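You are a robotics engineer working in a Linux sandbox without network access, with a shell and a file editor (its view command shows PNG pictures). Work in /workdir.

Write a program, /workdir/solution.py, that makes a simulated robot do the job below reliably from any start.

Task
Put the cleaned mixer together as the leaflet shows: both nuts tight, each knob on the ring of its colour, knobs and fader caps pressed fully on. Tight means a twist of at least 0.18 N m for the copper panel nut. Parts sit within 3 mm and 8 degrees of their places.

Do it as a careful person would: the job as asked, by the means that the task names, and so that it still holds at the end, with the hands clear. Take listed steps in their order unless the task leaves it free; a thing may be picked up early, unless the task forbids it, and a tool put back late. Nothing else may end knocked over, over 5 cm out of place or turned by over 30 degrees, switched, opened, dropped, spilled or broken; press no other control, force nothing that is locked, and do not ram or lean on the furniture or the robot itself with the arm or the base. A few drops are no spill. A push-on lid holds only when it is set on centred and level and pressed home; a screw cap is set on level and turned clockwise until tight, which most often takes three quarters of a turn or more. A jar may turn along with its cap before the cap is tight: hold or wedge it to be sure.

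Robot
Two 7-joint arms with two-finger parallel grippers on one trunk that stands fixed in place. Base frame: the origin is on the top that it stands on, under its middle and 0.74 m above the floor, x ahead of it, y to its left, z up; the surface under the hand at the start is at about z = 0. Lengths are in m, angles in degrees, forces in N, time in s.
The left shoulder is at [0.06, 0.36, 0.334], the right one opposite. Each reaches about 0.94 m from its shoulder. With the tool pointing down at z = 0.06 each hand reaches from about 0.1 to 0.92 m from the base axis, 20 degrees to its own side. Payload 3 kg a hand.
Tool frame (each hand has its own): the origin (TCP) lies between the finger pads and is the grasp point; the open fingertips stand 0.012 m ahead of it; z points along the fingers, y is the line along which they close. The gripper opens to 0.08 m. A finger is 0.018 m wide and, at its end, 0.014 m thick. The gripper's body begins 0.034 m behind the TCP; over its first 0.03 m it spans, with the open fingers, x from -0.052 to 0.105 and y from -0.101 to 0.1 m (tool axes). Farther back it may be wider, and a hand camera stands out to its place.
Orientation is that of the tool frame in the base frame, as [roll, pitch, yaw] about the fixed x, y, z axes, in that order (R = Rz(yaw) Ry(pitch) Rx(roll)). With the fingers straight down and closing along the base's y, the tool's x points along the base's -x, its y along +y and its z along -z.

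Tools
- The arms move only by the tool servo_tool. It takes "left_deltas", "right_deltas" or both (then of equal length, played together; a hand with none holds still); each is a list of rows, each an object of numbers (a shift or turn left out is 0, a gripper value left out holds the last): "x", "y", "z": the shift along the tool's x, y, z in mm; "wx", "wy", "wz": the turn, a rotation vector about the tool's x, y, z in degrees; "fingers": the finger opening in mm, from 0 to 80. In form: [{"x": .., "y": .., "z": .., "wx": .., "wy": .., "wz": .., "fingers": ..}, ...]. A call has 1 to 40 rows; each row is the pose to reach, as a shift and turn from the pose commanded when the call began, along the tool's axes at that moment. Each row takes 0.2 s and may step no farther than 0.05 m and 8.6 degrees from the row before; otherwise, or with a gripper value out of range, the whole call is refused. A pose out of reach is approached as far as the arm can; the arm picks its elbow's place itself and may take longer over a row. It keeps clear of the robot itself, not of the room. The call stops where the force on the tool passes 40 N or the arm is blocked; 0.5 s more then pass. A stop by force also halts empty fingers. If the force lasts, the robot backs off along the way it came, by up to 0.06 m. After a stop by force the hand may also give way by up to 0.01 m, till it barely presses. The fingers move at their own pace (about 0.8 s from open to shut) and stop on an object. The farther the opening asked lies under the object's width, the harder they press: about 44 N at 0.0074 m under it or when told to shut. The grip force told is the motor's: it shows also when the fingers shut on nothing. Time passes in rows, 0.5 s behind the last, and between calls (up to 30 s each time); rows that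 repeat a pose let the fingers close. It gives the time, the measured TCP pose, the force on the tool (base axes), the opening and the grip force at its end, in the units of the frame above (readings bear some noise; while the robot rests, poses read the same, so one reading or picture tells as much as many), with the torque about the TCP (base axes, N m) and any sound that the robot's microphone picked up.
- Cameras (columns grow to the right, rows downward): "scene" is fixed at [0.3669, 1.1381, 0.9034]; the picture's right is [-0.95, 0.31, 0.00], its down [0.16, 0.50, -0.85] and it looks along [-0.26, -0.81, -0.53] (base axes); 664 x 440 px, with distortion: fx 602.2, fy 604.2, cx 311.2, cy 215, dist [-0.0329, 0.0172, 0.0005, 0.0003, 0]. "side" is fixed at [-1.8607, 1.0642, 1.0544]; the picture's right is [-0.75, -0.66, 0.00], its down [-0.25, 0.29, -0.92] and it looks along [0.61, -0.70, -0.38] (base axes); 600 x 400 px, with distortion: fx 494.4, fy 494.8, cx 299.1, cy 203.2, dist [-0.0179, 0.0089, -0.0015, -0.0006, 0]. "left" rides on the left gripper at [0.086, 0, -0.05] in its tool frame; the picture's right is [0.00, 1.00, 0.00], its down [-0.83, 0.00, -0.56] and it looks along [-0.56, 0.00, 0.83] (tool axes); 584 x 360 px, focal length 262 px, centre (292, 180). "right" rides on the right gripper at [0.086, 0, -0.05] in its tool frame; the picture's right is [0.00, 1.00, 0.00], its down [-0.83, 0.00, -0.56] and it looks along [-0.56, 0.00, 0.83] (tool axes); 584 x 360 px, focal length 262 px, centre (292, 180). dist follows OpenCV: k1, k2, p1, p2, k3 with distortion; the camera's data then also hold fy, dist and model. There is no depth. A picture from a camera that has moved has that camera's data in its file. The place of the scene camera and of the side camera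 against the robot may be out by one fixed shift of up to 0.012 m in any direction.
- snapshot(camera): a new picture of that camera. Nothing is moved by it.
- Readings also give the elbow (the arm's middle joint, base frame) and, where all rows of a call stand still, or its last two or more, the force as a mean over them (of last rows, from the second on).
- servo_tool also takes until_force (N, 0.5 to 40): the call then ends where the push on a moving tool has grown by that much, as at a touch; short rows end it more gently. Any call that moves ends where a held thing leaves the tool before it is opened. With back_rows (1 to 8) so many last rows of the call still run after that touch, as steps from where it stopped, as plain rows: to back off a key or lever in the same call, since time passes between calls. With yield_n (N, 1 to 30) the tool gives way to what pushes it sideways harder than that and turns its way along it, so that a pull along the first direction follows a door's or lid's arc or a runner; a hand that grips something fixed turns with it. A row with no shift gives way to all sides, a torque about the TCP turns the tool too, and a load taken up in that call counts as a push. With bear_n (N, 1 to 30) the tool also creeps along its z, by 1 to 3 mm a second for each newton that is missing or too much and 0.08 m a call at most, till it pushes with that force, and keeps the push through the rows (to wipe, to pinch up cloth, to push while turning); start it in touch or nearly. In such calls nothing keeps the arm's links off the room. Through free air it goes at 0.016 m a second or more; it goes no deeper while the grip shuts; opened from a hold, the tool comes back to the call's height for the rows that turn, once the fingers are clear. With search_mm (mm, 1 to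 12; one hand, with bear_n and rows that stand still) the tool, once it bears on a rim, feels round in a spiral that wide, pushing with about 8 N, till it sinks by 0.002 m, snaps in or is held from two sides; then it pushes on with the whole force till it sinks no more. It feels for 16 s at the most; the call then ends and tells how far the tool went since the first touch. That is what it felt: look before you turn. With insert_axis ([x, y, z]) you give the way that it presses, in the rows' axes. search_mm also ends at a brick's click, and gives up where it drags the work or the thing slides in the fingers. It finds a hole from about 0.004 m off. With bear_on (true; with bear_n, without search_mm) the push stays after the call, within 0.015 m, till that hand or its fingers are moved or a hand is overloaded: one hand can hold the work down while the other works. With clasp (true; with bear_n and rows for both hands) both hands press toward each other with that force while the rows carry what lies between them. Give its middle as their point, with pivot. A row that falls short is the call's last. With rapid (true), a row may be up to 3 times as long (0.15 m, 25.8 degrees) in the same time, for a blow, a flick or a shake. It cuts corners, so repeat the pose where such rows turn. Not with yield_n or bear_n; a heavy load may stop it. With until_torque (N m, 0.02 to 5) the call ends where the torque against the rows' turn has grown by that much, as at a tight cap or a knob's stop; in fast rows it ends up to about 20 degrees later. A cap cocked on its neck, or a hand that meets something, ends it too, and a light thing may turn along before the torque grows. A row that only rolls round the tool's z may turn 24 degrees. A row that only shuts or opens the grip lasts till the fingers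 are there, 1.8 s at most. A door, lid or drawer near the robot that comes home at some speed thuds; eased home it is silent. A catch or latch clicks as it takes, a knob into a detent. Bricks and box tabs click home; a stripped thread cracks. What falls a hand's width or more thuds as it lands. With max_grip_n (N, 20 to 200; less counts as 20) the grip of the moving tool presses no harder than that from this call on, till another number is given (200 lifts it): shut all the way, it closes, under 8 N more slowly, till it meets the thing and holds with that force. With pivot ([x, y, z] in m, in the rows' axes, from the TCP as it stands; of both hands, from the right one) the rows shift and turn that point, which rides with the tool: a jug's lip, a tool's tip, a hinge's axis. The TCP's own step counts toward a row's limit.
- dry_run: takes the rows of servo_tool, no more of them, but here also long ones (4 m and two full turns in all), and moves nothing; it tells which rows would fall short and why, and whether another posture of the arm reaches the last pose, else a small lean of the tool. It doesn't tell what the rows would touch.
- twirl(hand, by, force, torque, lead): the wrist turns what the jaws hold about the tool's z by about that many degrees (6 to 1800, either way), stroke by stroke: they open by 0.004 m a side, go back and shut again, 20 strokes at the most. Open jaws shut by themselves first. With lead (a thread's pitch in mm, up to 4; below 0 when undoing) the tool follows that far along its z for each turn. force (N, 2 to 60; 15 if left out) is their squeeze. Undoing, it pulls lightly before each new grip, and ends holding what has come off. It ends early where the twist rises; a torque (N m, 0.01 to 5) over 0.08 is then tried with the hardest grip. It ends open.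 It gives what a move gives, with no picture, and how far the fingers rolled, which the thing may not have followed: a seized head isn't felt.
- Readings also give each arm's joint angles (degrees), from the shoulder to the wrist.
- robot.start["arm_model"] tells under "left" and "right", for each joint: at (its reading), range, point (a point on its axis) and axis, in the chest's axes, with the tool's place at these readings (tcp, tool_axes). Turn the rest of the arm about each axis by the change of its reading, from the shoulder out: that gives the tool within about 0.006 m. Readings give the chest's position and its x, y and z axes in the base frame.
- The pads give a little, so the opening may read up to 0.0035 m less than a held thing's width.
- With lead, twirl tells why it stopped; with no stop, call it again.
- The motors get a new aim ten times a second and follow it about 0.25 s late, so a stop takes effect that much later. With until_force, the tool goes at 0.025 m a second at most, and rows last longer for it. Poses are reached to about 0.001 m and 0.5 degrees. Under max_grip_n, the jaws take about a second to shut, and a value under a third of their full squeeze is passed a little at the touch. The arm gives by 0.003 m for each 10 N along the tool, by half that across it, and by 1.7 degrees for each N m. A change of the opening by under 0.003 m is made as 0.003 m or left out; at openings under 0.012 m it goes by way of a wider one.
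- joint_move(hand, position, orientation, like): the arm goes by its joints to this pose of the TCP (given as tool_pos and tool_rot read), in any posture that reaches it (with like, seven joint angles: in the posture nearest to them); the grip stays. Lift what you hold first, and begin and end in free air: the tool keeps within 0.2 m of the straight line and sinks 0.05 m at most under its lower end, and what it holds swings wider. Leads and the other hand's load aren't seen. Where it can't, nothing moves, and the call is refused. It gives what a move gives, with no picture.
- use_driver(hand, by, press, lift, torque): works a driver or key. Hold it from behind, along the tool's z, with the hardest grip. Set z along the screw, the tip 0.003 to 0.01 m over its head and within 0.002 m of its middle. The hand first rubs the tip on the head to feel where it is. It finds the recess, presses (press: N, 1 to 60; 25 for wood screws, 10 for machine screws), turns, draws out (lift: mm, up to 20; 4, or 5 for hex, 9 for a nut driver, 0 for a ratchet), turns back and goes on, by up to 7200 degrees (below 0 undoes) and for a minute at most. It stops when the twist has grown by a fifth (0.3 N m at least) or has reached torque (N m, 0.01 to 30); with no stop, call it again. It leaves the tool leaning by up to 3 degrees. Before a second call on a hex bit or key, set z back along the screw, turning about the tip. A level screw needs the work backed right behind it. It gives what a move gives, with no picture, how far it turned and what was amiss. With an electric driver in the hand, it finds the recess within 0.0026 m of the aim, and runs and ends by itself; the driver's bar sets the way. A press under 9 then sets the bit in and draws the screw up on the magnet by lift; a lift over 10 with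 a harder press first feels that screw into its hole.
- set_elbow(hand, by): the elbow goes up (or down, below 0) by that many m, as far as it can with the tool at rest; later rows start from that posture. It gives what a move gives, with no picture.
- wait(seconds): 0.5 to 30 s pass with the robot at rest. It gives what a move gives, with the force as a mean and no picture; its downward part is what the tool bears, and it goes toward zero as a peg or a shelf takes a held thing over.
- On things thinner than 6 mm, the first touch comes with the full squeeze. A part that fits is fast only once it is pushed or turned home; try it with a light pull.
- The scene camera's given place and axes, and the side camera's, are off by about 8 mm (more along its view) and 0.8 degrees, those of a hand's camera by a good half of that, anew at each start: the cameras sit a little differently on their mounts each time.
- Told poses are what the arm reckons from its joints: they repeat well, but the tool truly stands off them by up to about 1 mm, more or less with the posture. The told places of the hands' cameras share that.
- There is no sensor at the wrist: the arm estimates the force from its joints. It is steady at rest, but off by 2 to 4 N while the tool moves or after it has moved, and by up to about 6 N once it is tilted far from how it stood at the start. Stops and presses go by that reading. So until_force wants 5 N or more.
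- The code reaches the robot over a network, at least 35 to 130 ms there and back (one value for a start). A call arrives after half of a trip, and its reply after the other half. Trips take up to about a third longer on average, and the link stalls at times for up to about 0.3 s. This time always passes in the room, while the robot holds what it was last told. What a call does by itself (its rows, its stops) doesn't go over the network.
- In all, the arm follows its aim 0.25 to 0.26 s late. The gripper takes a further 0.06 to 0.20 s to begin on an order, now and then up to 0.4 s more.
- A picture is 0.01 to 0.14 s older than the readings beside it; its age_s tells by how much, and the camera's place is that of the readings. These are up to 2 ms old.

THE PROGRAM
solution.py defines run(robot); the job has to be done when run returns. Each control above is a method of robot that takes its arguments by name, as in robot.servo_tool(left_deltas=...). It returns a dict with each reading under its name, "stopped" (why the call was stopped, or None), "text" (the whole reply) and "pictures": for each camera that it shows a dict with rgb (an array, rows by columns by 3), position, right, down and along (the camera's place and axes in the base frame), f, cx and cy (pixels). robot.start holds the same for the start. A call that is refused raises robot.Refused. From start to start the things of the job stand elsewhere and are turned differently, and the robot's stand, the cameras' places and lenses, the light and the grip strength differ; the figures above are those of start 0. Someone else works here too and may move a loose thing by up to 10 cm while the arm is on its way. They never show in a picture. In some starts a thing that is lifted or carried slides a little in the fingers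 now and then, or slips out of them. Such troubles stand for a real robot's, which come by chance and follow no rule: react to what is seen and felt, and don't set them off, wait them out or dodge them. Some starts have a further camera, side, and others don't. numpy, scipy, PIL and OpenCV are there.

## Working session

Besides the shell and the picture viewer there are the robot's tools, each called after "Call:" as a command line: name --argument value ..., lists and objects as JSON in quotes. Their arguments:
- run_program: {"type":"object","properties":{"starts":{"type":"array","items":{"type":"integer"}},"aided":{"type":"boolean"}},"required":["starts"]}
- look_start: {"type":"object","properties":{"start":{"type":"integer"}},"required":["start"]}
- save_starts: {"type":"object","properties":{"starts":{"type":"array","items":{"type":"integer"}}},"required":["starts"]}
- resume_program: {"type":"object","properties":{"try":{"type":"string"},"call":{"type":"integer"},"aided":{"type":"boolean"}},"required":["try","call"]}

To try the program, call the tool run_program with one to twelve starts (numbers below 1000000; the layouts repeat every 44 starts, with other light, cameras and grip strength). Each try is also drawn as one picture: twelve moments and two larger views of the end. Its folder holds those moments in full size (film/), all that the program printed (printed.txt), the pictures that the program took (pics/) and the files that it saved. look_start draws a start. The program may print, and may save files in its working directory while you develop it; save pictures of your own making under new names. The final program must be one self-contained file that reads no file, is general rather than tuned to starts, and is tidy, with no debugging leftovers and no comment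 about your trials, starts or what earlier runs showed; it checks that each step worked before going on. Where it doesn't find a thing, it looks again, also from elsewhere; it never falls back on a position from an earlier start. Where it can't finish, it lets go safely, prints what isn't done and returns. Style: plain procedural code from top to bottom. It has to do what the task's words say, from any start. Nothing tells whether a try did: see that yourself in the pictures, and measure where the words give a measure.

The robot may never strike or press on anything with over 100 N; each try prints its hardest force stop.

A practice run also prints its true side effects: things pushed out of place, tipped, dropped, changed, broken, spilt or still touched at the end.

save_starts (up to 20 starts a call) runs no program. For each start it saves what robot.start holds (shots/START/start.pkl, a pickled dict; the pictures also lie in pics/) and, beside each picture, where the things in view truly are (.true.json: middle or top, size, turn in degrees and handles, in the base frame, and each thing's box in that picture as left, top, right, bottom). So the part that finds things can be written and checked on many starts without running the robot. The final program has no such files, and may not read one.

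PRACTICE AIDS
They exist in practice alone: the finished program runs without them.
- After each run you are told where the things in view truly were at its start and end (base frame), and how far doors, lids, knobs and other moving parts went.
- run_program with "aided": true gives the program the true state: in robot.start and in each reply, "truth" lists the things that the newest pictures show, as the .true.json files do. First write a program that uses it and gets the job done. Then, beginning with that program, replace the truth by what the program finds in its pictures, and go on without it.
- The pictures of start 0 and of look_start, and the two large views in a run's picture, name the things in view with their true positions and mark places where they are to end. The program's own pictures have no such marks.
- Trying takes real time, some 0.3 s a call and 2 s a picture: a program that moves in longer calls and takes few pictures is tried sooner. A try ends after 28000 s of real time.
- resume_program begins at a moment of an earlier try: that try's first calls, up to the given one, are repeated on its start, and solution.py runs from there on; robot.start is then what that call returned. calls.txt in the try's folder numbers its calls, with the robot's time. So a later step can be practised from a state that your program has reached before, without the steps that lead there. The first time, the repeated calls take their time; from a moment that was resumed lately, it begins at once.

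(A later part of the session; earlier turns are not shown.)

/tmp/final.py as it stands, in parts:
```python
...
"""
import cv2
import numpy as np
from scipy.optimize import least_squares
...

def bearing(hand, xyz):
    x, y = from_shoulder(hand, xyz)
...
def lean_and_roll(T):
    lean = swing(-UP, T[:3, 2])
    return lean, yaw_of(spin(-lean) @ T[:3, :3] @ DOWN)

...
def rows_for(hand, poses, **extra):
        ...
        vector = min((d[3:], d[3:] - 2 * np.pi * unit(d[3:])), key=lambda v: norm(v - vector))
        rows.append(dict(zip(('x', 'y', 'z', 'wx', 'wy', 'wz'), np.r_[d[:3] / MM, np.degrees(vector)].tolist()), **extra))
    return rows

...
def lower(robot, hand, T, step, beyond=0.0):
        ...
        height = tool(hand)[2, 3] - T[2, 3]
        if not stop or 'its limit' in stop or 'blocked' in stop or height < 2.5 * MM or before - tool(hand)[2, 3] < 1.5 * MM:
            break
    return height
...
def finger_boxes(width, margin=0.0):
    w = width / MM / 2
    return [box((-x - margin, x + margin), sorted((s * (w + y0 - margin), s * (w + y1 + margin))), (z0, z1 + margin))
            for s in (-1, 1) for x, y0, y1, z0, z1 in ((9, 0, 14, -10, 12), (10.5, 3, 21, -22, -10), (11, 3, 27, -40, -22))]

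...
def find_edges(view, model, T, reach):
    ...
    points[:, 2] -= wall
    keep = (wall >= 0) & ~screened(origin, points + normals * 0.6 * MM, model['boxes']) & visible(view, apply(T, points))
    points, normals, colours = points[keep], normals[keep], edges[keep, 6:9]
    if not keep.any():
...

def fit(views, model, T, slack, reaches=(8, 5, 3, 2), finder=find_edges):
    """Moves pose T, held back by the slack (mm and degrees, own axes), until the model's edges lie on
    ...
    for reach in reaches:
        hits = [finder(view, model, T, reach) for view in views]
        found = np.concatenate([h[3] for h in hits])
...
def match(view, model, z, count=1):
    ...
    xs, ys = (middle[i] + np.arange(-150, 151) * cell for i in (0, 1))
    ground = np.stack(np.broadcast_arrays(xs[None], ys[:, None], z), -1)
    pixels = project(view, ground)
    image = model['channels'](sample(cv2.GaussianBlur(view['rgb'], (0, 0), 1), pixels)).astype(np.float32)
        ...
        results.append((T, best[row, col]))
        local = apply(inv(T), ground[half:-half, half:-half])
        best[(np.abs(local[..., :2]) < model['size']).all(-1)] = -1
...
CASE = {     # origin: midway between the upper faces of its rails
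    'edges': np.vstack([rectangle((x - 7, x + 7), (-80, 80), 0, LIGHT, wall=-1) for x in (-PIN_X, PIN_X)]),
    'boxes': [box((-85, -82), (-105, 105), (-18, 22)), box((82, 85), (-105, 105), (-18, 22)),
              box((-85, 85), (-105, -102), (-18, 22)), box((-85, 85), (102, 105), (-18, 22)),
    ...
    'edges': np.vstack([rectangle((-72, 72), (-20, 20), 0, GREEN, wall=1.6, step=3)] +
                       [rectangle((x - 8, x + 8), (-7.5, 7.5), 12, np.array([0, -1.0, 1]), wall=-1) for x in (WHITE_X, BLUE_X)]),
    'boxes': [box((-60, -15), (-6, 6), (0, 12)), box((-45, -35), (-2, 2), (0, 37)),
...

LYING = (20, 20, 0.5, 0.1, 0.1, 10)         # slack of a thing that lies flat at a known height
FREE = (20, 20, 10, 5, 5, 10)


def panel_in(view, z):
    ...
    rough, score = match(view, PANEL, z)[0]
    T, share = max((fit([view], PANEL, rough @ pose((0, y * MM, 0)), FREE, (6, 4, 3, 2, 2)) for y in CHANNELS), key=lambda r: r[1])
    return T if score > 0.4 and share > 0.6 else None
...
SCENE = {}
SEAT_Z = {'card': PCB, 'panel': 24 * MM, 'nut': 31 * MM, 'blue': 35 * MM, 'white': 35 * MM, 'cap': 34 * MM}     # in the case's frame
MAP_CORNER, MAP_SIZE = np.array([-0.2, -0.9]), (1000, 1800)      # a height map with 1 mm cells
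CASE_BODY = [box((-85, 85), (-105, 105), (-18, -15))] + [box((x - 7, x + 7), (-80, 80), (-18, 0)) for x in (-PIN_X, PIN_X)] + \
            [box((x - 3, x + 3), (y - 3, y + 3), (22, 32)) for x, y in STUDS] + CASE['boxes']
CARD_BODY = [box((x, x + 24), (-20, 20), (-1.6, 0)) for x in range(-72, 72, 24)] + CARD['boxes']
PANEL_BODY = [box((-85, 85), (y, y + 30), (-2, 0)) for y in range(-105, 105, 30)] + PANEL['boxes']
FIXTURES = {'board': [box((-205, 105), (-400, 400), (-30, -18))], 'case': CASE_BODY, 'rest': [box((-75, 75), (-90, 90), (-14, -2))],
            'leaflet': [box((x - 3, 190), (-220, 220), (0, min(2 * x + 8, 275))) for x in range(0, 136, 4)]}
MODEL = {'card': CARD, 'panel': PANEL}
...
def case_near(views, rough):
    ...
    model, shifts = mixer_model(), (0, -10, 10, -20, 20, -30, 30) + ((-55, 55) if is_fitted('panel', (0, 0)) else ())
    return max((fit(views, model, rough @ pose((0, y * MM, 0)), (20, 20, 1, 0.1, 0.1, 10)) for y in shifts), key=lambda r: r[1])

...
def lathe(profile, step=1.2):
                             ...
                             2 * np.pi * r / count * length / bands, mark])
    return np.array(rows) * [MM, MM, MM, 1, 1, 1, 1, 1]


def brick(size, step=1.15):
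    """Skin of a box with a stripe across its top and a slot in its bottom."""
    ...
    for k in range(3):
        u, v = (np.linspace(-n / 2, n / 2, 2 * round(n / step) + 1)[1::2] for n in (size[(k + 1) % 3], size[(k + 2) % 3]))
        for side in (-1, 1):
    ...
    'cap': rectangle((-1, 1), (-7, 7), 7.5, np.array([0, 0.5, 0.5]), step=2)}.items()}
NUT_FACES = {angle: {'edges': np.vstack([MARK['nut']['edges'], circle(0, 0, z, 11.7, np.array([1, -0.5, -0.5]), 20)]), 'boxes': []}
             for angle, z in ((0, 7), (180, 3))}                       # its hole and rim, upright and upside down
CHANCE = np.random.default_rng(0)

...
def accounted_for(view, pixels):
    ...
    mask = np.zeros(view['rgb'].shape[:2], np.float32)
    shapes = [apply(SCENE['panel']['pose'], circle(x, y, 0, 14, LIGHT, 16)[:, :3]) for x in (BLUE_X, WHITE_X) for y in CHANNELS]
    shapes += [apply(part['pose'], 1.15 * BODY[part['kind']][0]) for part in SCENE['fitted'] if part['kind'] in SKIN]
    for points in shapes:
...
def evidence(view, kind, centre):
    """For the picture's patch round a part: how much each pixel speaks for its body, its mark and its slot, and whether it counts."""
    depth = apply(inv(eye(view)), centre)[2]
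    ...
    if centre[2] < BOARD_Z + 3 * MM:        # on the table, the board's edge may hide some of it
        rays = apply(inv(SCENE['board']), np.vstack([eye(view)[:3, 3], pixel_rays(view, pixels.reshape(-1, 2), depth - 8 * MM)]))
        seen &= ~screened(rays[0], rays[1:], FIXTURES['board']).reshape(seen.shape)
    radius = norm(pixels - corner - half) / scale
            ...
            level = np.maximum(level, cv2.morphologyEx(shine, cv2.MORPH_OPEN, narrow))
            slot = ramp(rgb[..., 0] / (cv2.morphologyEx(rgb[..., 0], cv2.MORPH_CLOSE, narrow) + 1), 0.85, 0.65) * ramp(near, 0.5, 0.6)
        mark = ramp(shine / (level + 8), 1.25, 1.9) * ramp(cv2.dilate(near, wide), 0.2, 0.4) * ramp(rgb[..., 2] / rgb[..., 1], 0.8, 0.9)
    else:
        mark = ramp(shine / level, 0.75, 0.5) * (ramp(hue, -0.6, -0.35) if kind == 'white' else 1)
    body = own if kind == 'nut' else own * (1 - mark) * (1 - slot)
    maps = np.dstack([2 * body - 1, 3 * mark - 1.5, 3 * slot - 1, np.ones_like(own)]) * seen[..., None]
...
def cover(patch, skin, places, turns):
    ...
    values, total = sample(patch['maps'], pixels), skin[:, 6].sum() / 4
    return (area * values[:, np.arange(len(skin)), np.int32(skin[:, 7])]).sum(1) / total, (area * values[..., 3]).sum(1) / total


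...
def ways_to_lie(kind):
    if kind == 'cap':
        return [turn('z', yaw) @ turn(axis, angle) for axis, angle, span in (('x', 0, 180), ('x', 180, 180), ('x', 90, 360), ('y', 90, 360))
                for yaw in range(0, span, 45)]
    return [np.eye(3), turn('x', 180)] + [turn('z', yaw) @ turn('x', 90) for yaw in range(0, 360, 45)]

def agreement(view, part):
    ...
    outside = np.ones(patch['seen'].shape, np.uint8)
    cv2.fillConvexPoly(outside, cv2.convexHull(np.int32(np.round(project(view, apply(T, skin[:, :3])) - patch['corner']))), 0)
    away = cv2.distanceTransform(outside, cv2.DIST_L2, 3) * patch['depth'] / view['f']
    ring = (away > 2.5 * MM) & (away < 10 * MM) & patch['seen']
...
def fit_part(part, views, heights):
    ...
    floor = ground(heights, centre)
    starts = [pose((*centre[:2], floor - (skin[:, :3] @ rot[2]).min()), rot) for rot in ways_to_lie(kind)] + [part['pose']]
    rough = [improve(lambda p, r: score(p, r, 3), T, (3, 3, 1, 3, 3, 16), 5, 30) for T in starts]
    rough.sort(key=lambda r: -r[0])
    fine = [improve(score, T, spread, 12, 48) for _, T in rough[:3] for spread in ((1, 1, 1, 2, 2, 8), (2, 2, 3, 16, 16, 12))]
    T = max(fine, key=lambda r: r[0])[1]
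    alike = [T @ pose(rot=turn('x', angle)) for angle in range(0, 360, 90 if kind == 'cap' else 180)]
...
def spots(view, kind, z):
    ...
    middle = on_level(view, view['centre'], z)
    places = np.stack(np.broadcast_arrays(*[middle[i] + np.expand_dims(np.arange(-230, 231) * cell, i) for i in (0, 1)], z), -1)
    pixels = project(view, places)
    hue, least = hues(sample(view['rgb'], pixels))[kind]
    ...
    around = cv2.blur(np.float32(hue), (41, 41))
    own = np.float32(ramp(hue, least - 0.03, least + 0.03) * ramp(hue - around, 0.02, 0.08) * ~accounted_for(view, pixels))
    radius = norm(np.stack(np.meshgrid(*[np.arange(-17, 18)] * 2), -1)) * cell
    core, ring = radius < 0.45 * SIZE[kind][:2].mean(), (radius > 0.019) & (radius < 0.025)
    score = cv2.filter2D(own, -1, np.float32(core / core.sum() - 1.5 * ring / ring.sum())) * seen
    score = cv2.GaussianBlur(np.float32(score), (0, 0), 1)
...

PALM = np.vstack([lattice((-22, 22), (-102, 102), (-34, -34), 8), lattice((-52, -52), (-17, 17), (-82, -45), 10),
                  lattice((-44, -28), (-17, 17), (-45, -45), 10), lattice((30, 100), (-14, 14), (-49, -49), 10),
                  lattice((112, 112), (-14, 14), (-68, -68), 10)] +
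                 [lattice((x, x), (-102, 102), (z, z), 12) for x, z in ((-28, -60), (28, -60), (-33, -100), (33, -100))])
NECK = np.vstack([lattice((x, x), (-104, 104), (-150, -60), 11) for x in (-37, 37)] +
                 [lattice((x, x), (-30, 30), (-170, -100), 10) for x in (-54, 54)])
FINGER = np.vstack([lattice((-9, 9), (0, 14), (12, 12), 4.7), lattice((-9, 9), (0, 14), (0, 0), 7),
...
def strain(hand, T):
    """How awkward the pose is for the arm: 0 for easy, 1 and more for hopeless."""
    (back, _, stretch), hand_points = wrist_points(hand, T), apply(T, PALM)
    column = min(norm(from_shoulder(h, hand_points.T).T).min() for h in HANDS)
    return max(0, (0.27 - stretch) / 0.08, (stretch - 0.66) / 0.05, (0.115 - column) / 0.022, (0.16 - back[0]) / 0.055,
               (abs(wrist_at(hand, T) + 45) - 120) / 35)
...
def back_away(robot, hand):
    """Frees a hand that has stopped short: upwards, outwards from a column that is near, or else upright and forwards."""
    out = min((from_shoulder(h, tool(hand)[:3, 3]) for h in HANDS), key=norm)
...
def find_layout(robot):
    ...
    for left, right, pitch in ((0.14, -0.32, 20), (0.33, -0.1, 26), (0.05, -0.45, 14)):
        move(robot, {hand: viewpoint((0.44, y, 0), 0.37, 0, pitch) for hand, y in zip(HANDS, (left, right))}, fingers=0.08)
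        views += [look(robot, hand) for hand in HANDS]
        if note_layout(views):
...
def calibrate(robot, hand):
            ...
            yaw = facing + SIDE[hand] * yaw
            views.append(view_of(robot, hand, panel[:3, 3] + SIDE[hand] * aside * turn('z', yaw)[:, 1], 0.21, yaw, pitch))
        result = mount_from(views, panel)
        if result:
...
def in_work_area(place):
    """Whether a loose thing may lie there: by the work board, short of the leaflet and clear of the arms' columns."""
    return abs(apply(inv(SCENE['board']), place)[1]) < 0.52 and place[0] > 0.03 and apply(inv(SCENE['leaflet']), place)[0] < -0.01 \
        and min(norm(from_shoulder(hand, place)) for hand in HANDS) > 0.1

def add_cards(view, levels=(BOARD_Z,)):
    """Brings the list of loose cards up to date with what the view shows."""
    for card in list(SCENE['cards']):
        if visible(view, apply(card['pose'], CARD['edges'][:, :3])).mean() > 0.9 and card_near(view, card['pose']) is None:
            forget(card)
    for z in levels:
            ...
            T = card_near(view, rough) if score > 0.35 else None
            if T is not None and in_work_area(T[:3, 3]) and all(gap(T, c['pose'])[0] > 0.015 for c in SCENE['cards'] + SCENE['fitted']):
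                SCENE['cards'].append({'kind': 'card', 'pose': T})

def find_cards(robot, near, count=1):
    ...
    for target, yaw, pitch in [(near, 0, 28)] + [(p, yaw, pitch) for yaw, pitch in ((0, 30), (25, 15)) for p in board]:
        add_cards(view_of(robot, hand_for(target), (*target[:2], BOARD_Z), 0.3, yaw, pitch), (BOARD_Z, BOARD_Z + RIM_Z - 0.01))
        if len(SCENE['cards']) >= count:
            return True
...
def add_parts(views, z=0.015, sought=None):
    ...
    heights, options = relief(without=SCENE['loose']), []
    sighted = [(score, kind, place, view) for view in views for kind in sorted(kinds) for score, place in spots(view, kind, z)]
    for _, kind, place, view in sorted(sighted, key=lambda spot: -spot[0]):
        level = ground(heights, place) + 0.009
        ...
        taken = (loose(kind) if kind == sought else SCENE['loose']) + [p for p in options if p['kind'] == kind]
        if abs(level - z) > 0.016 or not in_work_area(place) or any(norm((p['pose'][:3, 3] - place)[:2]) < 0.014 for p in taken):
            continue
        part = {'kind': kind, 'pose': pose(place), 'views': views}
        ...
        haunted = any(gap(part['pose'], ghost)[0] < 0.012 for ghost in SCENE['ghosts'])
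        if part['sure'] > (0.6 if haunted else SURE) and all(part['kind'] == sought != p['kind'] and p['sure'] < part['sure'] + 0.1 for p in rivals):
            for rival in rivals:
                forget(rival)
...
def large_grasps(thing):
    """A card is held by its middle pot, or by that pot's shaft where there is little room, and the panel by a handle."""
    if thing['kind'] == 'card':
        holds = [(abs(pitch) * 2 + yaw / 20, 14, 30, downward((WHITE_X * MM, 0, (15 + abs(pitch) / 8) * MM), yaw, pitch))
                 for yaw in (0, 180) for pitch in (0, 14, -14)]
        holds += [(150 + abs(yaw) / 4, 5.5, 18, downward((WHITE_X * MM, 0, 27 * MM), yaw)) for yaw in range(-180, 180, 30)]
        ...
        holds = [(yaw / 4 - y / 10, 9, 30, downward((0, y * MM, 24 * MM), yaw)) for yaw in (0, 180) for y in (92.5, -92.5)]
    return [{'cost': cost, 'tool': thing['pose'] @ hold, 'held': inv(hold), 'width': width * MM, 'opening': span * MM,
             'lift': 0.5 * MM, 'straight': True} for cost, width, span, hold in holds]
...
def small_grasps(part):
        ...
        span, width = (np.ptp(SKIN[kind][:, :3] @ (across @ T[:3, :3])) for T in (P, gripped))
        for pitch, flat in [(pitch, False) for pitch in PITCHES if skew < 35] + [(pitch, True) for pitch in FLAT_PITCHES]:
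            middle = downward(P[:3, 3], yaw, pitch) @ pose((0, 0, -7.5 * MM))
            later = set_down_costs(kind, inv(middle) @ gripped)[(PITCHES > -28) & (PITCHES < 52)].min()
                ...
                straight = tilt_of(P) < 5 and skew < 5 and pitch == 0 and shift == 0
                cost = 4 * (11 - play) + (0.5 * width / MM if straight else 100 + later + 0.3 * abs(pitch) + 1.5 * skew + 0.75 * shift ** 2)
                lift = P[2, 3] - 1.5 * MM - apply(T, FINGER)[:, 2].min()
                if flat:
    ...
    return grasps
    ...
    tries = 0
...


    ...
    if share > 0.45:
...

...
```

```bash
cd /workdir && cp -r src old/src_035 && cat > /tmp/tidy.py <<'EOF'
exec(open('/workdir/dev/edit.py').read())
f='src/10_geo.py'
s=open(f).read().rstrip('\n')+'''


def best_of(results):
    """Of poses with their scores, the pair with the highest score."""
    return max(results, key=lambda result: result[1])
'''
open(f,'w').write(s)
f='src/20_motion.py'
sub(f,"""        rows.append(dict(zip(('x', 'y', 'z', 'wx', 'wy', 'wz'), np.r_[d[:3] / MM, np.degrees(vector)].tolist()), **extra))
""","""        values = np.r_[d[:3] / MM, np.degrees(vector)].tolist()
        rows.append(dict(zip(('x', 'y', 'z', 'wx', 'wy', 'wz'), values), **extra))
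""")
sub(f,"""        if not stop or 'its limit' in stop or 'blocked' in stop or height < 2.5 * MM or before - tool(hand)[2, 3] < 1.5 * MM:
""","""        resting = height < 2.5 * MM or before - tool(hand)[2, 3] < 1.5 * MM
        if resting or not stop or 'its limit' in stop or 'blocked' in stop:
""")
sub(f,"""    lean = swing(-UP, T[:3, 2])
    return lean, yaw_of(spin(-lean) @ T[:3, :3] @ DOWN)""","""    leaning = swing(-UP, T[:3, 2])
    return leaning, yaw_of(spin(-leaning) @ T[:3, :3] @ DOWN)""")
f='src/30_vision.py'
sub(f,"""    w = width / MM / 2
""","""    w, pieces = width / MM / 2, ((9, 0, 14, -10, 12), (10.5, 3, 21, -22, -10), (11, 3, 27, -40, -22))
""")
sub(f,"in ((9, 0, 14, -10, 12), (10.5, 3, 21, -22, -10), (11, 3, 27, -40, -22))]","in pieces]")
sub(f,"""    keep = (wall >= 0) & ~screened(origin, points + normals * 0.6 * MM, model['boxes']) & visible(view, apply(T, points))
""","""    hidden = screened(origin, points + normals * 0.6 * MM, model['boxes'])
    keep = (wall >= 0) & ~hidden & visible(view, apply(T, points))
""")
sub(f,"    ground = np.stack(","    places = np.stack(")
sub(f,"project(view, ground)","project(view, places)")
sub(f,"ground[half:-half","places[half:-half")
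sub(f,"reaches=(8, 5, 3, 2), finder=find_edges)","reaches=(8, 5, 3, 2))")
sub(f,"[finder(view,","[find_edges(view,")
f='src/40_models.py'
sub(f,"""wall=-1) for x in (WHITE_X, BLUE_X)]),""","""wall=-1)
                        for x in (WHITE_X, BLUE_X)]),""")
sub(f,"""    T, share = max((fit([view], PANEL, rough @ pose((0, y * MM, 0)), FREE, (6, 4, 3, 2, 2)) for y in CHANNELS), key=lambda r: r[1])""",
"""    T, share = best_of(fit([view], PANEL, rough @ pose((0, y * MM, 0)), FREE, (6, 4, 3, 2, 2)) for y in CHANNELS)""")
sub(f,"""LYING = (20, 20, 0.5, 0.1, 0.1, 10)         # slack of a thing that lies flat at a known height
FREE = (20, 20, 10, 5, 5, 10)
""","""FREE = (20, 20, 10, 5, 5, 10)               # the slack of a loose thing
""")
f='src/45_scene.py'
sub(f,"""SEAT_Z = {'card': PCB, 'panel': 24 * MM, 'nut': 31 * MM, 'blue': 35 * MM, 'white': 35 * MM, 'cap': 34 * MM}     # in the case's frame
""","""# How high each part's origin sits above the case's rails.
SEAT_Z = {'card': PCB, 'panel': 24 * MM, 'nut': 31 * MM, 'blue': 35 * MM, 'white': 35 * MM, 'cap': 34 * MM}
""")
cut(f,"CASE_BODY =","CARD_BODY =","""CASE_BODY = [box((-85, 85), (-105, 105), (-18, -15)),
             *(box((x - 7, x + 7), (-80, 80), (-18, 0)) for x in (-PIN_X, PIN_X)),
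             *(box((x - 3, x + 3), (y - 3, y + 3), (22, 32)) for x, y in STUDS), *CASE['boxes']]
""")
sub(f,"'case': CASE_BODY, 'rest':","'case': CASE_BODY,\n            'rest':")
sub(f,"    return max((fit(views, model, rough @ pose((0, y * MM, 0)), (20, 20, 1, 0.1, 0.1, 10)) for y in shifts), key=lambda r: r[1])",
"    return best_of(fit(views, model, rough @ pose((0, y * MM, 0)), (20, 20, 1, 0.1, 0.1, 10)) for y in shifts)")
f='src/50_parts.py'
cut(f,"        u, v = (np.linspace","    return np.array(rows)\n\n\nNAMES","""        u, v = (np.linspace(-n / 2, n / 2, 2 * round(n / step) + 1)[1::2] for n in (size[k - 2], size[k - 1]))
        area = (u[1] - u[0]) * (v[1] - v[0])
        for side, a, b in product((-1, 1), u, v):
            shows = 0 if k < 2 else abs(a) < 1.5 if side > 0 else 2 * (abs(a) < 4 and abs(b) < 1.3)
            rows.append(np.r_[np.roll([side * size[k] / 2, a, b], k) * MM, side * np.eye(3)[k], area, shows])
""")
sub('src/10_geo.py',"import cv2\n","from itertools import product\n\nimport cv2\n")
cut(f,"NUT_FACES =","CHANCE =","""NUT_FACES = {       # a nut's hole and rim, upright and upside down
    angle: {'edges': np.vstack([MARK['nut']['edges'], circle(0, 0, z, 11.7, (1, -0.5, -0.5), 20)]), 'boxes': []}
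    for angle, z in ((0, 7), (180, 3))}
""")
sub(f,"""    shapes = [apply(SCENE['panel']['pose'], circle(x, y, 0, 14, LIGHT, 16)[:, :3]) for x in (BLUE_X, WHITE_X) for y in CHANNELS]
""","""    rings = [circle(x, y, 0, 14, LIGHT, 16)[:, :3] for x in (BLUE_X, WHITE_X) for y in CHANNELS]
    shapes = [apply(SCENE['panel']['pose'], ring) for ring in rings]
""")
sub(f,"For the picture's patch round a part: how much each pixel speaks for its body, its mark and its slot, and whether it counts.",
"How much each pixel round a part speaks for its body, its mark and its slot, and whether it counts.")
sub(f,"""        rays = apply(inv(SCENE['board']), np.vstack([eye(view)[:3, 3], pixel_rays(view, pixels.reshape(-1, 2), depth - 8 * MM)]))
""","""        ends = pixel_rays(view, pixels.reshape(-1, 2), depth - 8 * MM)
        rays = apply(inv(SCENE['board']), np.vstack([eye(view)[:3, 3], ends]))
""")
cut(f,"            slot = ramp(rgb[..., 0] /","    else:\n        mark = ramp(shine / level","""            filled = cv2.morphologyEx(rgb[..., 0], cv2.MORPH_CLOSE, narrow)
            slot = ramp(rgb[..., 0] / (filled + 1), 0.85, 0.65) * ramp(near, 0.5, 0.6)
        mark = ramp(shine / (level + 8), 1.25, 1.9) * ramp(cv2.dilate(near, wide), 0.2, 0.4)
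        mark *= ramp(rgb[..., 2] / (rgb[..., 1] + 0.01), 0.8, 0.9)
""")
sub(f,"""    return (area * values[:, np.arange(len(skin)), np.int32(skin[:, 7])]).sum(1) / total, (area * values[..., 3]).sum(1) / total
""","""    shown = values[:, np.arange(len(skin)), np.int32(skin[:, 7])]
    return (area * shown).sum(1) / total, (area * values[..., 3]).sum(1) / total
""")
cut(f,"        return [turn('z', yaw) @ turn(axis, angle)","    return [np.eye(3), turn","""        faces = (('x', 0, 180), ('x', 180, 180), ('x', 90, 360), ('y', 90, 360))
        return [turn('z', yaw) @ turn(axis, angle) for axis, angle, span in faces for yaw in range(0, span, 45)]
""")
sub(f,"""    cv2.fillConvexPoly(outside, cv2.convexHull(np.int32(np.round(project(view, apply(T, skin[:, :3])) - patch['corner']))), 0)
""","""    pixels = project(view, apply(T, skin[:, :3])) - patch['corner']
    cv2.fillConvexPoly(outside, cv2.convexHull(np.int32(np.round(pixels))), 0)
""")
sub(f,"""for rot in ways_to_lie(kind)] + [part['pose']]
    rough = [improve(lambda p, r: score(p, r, 3), T, (3, 3, 1, 3, 3, 16), 5, 30) for T in starts]""","""for rot in ways_to_lie(kind)]
    rough = [improve(lambda p, r: score(p, r, 3), T, (3, 3, 1, 3, 3, 16), 5, 30) for T in starts + [part['pose']]]""")
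sub(f,"""    fine = [improve(score, T, spread, 12, 48) for _, T in rough[:3] for spread in ((1, 1, 1, 2, 2, 8), (2, 2, 3, 16, 16, 12))]
""","""    spreads = ((1, 1, 1, 2, 2, 8), (2, 2, 3, 16, 16, 12))
    fine = [improve(score, T, spread, 12, 48) for _, T in rough[:3] for spread in spreads]
""")
sub(f,"""    places = np.stack(np.broadcast_arrays(*[middle[i] + np.expand_dims(np.arange(-230, 231) * cell, i) for i in (0, 1)], z), -1)
""","""    xs, ys = (middle[i] + np.arange(-230, 231) * cell for i in (0, 1))
    places = np.stack(np.broadcast_arrays(xs[None], ys[:, None], z), -1)
""")
sub(f,"""    own = np.float32(ramp(hue, least - 0.03, least + 0.03) * ramp(hue - around, 0.02, 0.08) * ~accounted_for(view, pixels))
""","""    own = ramp(hue, least - 0.03, least + 0.03) * ramp(hue - around, 0.02, 0.08) * ~accounted_for(view, pixels)
""")
sub(f,"cv2.filter2D(own, -1,","cv2.filter2D(np.float32(own), -1,")
f='src/60_travel.py'
cut(f,"PALM = ","NECK =","""PALM = np.vstack([lattice((-22, 22), (-102, 102), (-34, -34), 8), lattice((-52, -52), (-17, 17), (-82, -45), 10),
                  lattice((-44, -28), (-17, 17), (-45, -45), 10), lattice((30, 100), (-14, 14), (-49, -49), 10),
                  lattice((112, 112), (-14, 14), (-68, -68), 10)] +
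                 [lattice((x, x), (-102, 102), (z, z), 12)
                  for x, z in ((-28, -60), (28, -60), (-33, -100), (33, -100))])
""")
sub(f,"upwards, outwards from a column that is near, or else upright and forwards.","upwards, away from a column that is near, or else upright and forwards.")
sub(f,"Frees a hand that has stopped short:","Frees a hand that stopped short:")
f='src/70_find.py'
sub(f,"""        move(robot, {hand: viewpoint((0.44, y, 0), 0.37, 0, pitch) for hand, y in zip(HANDS, (left, right))}, fingers=0.08)
""","""        goals = {hand: viewpoint((0.44, y, 0), 0.37, 0, pitch) for hand, y in zip(HANDS, (left, right))}
        move(robot, goals, fingers=0.08)
""")
sub(f,"""            views.append(view_of(robot, hand, panel[:3, 3] + SIDE[hand] * aside * turn('z', yaw)[:, 1], 0.21, yaw, pitch))
""","""            target = panel[:3, 3] + SIDE[hand] * aside * turn('z', yaw)[:, 1]
            views.append(view_of(robot, hand, target, 0.21, yaw, pitch))
""")
cut(f,"    return abs(apply(inv(SCENE['board']), place)[1])","\n\ndef add_cards","""    by_board = abs(apply(inv(SCENE['board']), place)[1]) < 0.52 and place[0] > 0.03
    return by_board and apply(inv(SCENE['leaflet']), place)[0] < -0.01 and from_columns(place) > 0.1
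""")
sub('src/20_motion.py',"def bearing(",'''def from_columns(points):
    """How far each point is from the nearer arm's column."""
    return np.min([norm(from_shoulder(hand, np.transpose(points)).T) for hand in HANDS], 0)


def bearing(''')
sub('src/60_travel.py',"""    (back, _, stretch), hand_points = wrist_points(hand, T), apply(T, PALM)
    column = min(norm(from_shoulder(h, hand_points.T).T).min() for h in HANDS)
""","""    (back, _, stretch), column = wrist_points(hand, T), from_columns(apply(T, PALM)).min()
""")
sub('src/90_small.py',"""    column = min(norm(from_shoulder(hand, part['pose'][:3, 3])) for hand in HANDS)
""","""    column = from_columns(part['pose'][:3, 3])
""")
sub(f,"""        if visible(view, apply(card['pose'], CARD['edges'][:, :3])).mean() > 0.9 and card_near(view, card['pose']) is None:
""","""        in_view = visible(view, apply(card['pose'], CARD['edges'][:, :3])).mean() > 0.9
        if in_view and card_near(view, card['pose']) is None:
""")
sub(f,"""            if T is not None and in_work_area(T[:3, 3]) and all(gap(T, c['pose'])[0] > 0.015 for c in SCENE['cards'] + SCENE['fitted']):
""","""            known = [thing['pose'] for thing in SCENE['cards'] + SCENE['fitted']]
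            if T is not None and in_work_area(T[:3, 3]) and all(gap(T, other)[0] > 0.015 for other in known):
""")
sub(f,"""        add_cards(view_of(robot, hand_for(target), (*target[:2], BOARD_Z), 0.3, yaw, pitch), (BOARD_Z, BOARD_Z + RIM_Z - 0.01))
""","""        view = view_of(robot, hand_for(target), (*target[:2], BOARD_Z), 0.3, yaw, pitch)
        add_cards(view, (BOARD_Z, BOARD_Z + RIM_Z - 0.01))
""")
sub(f,"""    sighted = [(score, kind, place, view) for view in views for kind in sorted(kinds) for score, place in spots(view, kind, z)]
    for _, kind, place, view in""","""    sighted = [(*spot, kind, view) for view in views for kind in sorted(kinds) for spot in spots(view, kind, z)]
    for _, place, kind, view in""")
sub(f,"""        if abs(level - z) > 0.016 or not in_work_area(place) or any(norm((p['pose'][:3, 3] - place)[:2]) < 0.014 for p in taken):
""","""        known = any(norm((p['pose'][:3, 3] - place)[:2]) < 0.014 for p in taken)
        if known or abs(level - z) > 0.016 or not in_work_area(place):
""")
sub(f,"""        if part['sure'] > (0.6 if haunted else SURE) and all(part['kind'] == sought != p['kind'] and p['sure'] < part['sure'] + 0.1 for p in rivals):
""","""        prevails = all(part['kind'] == sought != p['kind'] and p['sure'] < part['sure'] + 0.1 for p in rivals)
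        if part['sure'] > (0.6 if haunted else SURE) and prevails:
""")
f='src/80_handle.py'
cut(f,'    """A card is held by its middle pot',"    return [{'cost': cost, 'tool': thing","""    \"\"\"A card is held by its middle pot, or by that pot's shaft where there is little room; the panel by a handle.\"\"\"
    if thing['kind'] == 'card':
        holds = [(abs(pitch) * 2 + yaw / 20, 14, 30, downward((WHITE_X * MM, 0, (15 + abs(pitch) / 8) * MM), yaw, pitch))
                 for yaw in (0, 180) for pitch in (0, 14, -14)]
        holds += [(150 + abs(yaw) / 4, 5.5, 18, downward((WHITE_X * MM, 0, 27 * MM), yaw))
                  for yaw in range(-180, 180, 30)]
    else:
        holds = [(yaw / 4 - y / 10, 9, 30, downward((0, y * MM, 24 * MM), yaw))
                 for yaw in (0, 180) for y in (92.5, -92.5)]
""".replace("(15 + abs(pitch) / 8) * MM), yaw, pitch))\n                 for yaw in (0, 180) for pitch in (0, 14, -14)]","z * MM), yaw, pitch))\n                 for yaw in (0, 180) for pitch, z in ((0, 15), (14, 16.75), (-14, 16.75))]"))
sub(f,"""        for pitch, flat in [(pitch, False) for pitch in PITCHES if skew < 35] + [(pitch, True) for pitch in FLAT_PITCHES]:
""","""        for pitch, flat in [(p, False) for p in PITCHES if skew < 35] + [(p, True) for p in FLAT_PITCHES]:
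""")
sub(f,"""                cost = 4 * (11 - play) + (0.5 * width / MM if straight else 100 + later + 0.3 * abs(pitch) + 1.5 * skew + 0.75 * shift ** 2)
""","""                detour = 100 + later + 0.3 * abs(pitch) + 1.5 * skew + 0.75 * shift ** 2
                cost = 4 * (11 - play) + (0.5 * width / MM if straight else detour)
""")
sub(f,"""'width': width - MM, 'opening': span + play * MM,
                               'lift'""","""'width': width - MM,
                               'opening': span + play * MM, 'lift'""")
sub(f,"hand, option) for option in options if","hand, option)\n              for option in options if")
cut(f,"    column = np.min([norm(from_shoulder(hand, places.T).T)","    return [(costs[k]","""    lacking = np.maximum(room - ground(free, places), 0) + np.maximum(radius - from_columns(places), 0)
    costs = 100 * norm(places - part['pose'][:3, 3]) + 1500 * lacking
""")
cut(f,"def set_down(robot","    part['failed'] = []\n    for _ in range(3):",'''def ways_down(grasp, part):
    """The options for putting a held small part down; one that has to be turned further gets more room."""
    hand, held, kind, options = grasp['hand'], grasp['held'], part['kind'], []
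    for pitch, cost in zip(PITCHES, set_down_costs(kind, held)):
        if cost >= 1000:
            continue
        room, radius = (0.13, 0.33) if cost > 90 or abs(pitch) > 30 else (0.06, 0.3)
        for (place_cost, place), yaw in product(free_places(part, room, radius), range(-180, 180, 30)):
            T = downward((0, 0, 0), yaw, pitch)
            offset = np.r_[(T @ held)[:2, 3], apply(T @ held, BODY[kind][0])[:, 2].min()]
            options.append({'cost': cost + 0.3 * place_cost, 'tool': pose(np.r_[place[:2], BOARD_Z] - offset) @ T,
                            'held': held, 'opening': opening(hand) + 0.014, 'lift': 5 * MM, 'hands': [hand]})
    return options


def set_down(robot, grasp, part):
    """Puts a small part down where there is room, as near to upright as the hand can turn it."""
    hand = grasp['hand']
    rise(robot, hand, 0.04)
    options = ways_down(grasp, part)
''')
sub(f,"part.update(pose=squared(kind, tool(hand) @ held, UP)","part.update(pose=squared(part['kind'], tool(hand) @ grasp['held'], UP)")
f='src/85_large.py'
sub(f,"""        T, share = max([(T, share)] + [fit([view], model, S, (5, 3, 5, 5, 8, 3), (10, 8, 5, 3, 2)) for S in starts], key=lambda r: r[1])
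""","""        T, share = best_of([(T, share)] + [fit([view], model, S, (5, 3, 5, 5, 8, 3), (10, 8, 5, 3, 2)) for S in starts])
""")
sub(f,"""        if not carry(robot, grasp, thing, raised(aim, 0.025) @ inv(grasp['held'])) or not hover(robot, grasp, thing, aim):
""","""        above = raised(aim, 0.025) @ inv(grasp['held'])
        if not carry(robot, grasp, thing, above) or not hover(robot, grasp, thing, aim):
""")
f='src/90_small.py'
cut(f,"ON_TOP =","DOUBTS =","""# A part that rests higher than this above its seat has not gone on.
ON_TOP = {'nut': 10 * MM, 'blue': 7.5 * MM, 'white': 7.5 * MM, 'cap': 5 * MM}
# Spots to try in that case, in the tool's frame.
PROBES = sorted(((1.5 * (x + y % 2 / 2) * MM, 1.3 * y * MM, 0) for x in range(-2, 3) for y in range(-2, 3)),
                key=lambda p: np.hypot(0.8 * p[0], p[1]) - 0.01 * p[0])[:19]
""")
sub(f,"""    if not carry(robot, grasp, part, raised(tool_at_seat(hand, kind, grasp['held'], seat_on(SCENE['case'], kind, place)), 0.03)):
""","""    expected = tool_at_seat(hand, kind, grasp['held'], seat_on(SCENE['case'], kind, place))
    if not carry(robot, grasp, part, raised(expected, 0.03)):
""")
sub(f,"""                clear = max(tool(hand)[2, 3] - goal[2, 3], ON_TOP[kind] + 2 * MM) + 2.5 * MM
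                move(robot, {hand: [raised(tool(hand), goal[2, 3] + clear - tool(hand)[2, 3]), raised(aim, clear)]}, 0.01)
""","""                height = tool(hand)[2, 3] - goal[2, 3]
                clear = max(height, ON_TOP[kind] + 2 * MM) + 2.5 * MM
                move(robot, {hand: [raised(tool(hand), clear - height), raised(aim, clear)]}, 0.01)
""")
sub(f,"""for a in angles[::-1]] + [{'fingers': NUT_OPENING / MM}]
""","""for a in angles[::-1]]
    stroke.append({'fingers': NUT_OPENING / MM})
""")
sub(f,"""            if any(not other.get('trouble') for other in loose(kind)) or (part['trouble'] == 1 and clear_round(robot, part)):
""","""            others_left = any(not other.get('trouble') for other in loose(kind))
            if others_left or (part['trouble'] == 1 and clear_round(robot, part)):
""")
EOF
python3 /tmp/tidy.py && python3 dev/strip.py /tmp/final.py && python3 dev/lint.py /tmp/final.py; awk 'length>120' /tmp/final.py; python3 - <<'EOF'
import glob,numpy as np
A={};B={}
for f in sorted(glob.glob('/workdir/old/src_035/*.py')): exec(open(f).read(),A)
exec(open('/tmp/final.py').read(),B)
def same(a,b):
    if isinstance(a,dict): return a.keys()==b.keys() and all(same(a[k],b[k]) for k in a)
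    if isinstance(a,(list,tuple)): return len(a)==len(b) and all(same(x,y) for x,y in zip(a,b))
    if isinstance(a,np.ndarray): return a.shape==b.shape and np.allclose(a,b)
    return callable(a) or a==b
print([k for k in A if k.isupper() and (k not in B or not same(A[k],B[k]))])
EOF
```

```text
1938 lines; longest 120
unused globals []
['LYING', 'CHANCE']
```

```bash
cd /workdir && dev/build.sh dev/empty.py && cat dev/sum.sh && df -h /workdir | tail -1
```

```text
#!/bin/bash
# sum.sh prefix : one line per run with the troubles
for r in /workdir/runs/$1_*; do n=$r/notes.txt; echo "$(basename $r) lost $(grep -c ' lost ' $n) slips $(grep -c 'travel stopped.*left the tool' $n) stops $(grep 'travel stopped\|parking stopped' $n | grep -vc 'left the tool') nograsp $(grep -c 'no grasp' $n) setdown $(grep -c 'set down' $n) dry $(grep -c 'dry run fails' $n) jm $(grep -c ' joint_move' $n) probes $(grep 'rests at' $n | grep -vc '\[0. 0.\]') tip $(grep -c fingertip $n) limit $(grep -c 'its limit' $n) leant $(grep -c 'leant\|blocked' $n) tight $(grep -o 'round [0-9]*' $n | cut -c7- | tr '\n' ,) $(grep -o 'END.*' $n)"; done
/dev/vda        252G  2.7G   79G   4% /
```

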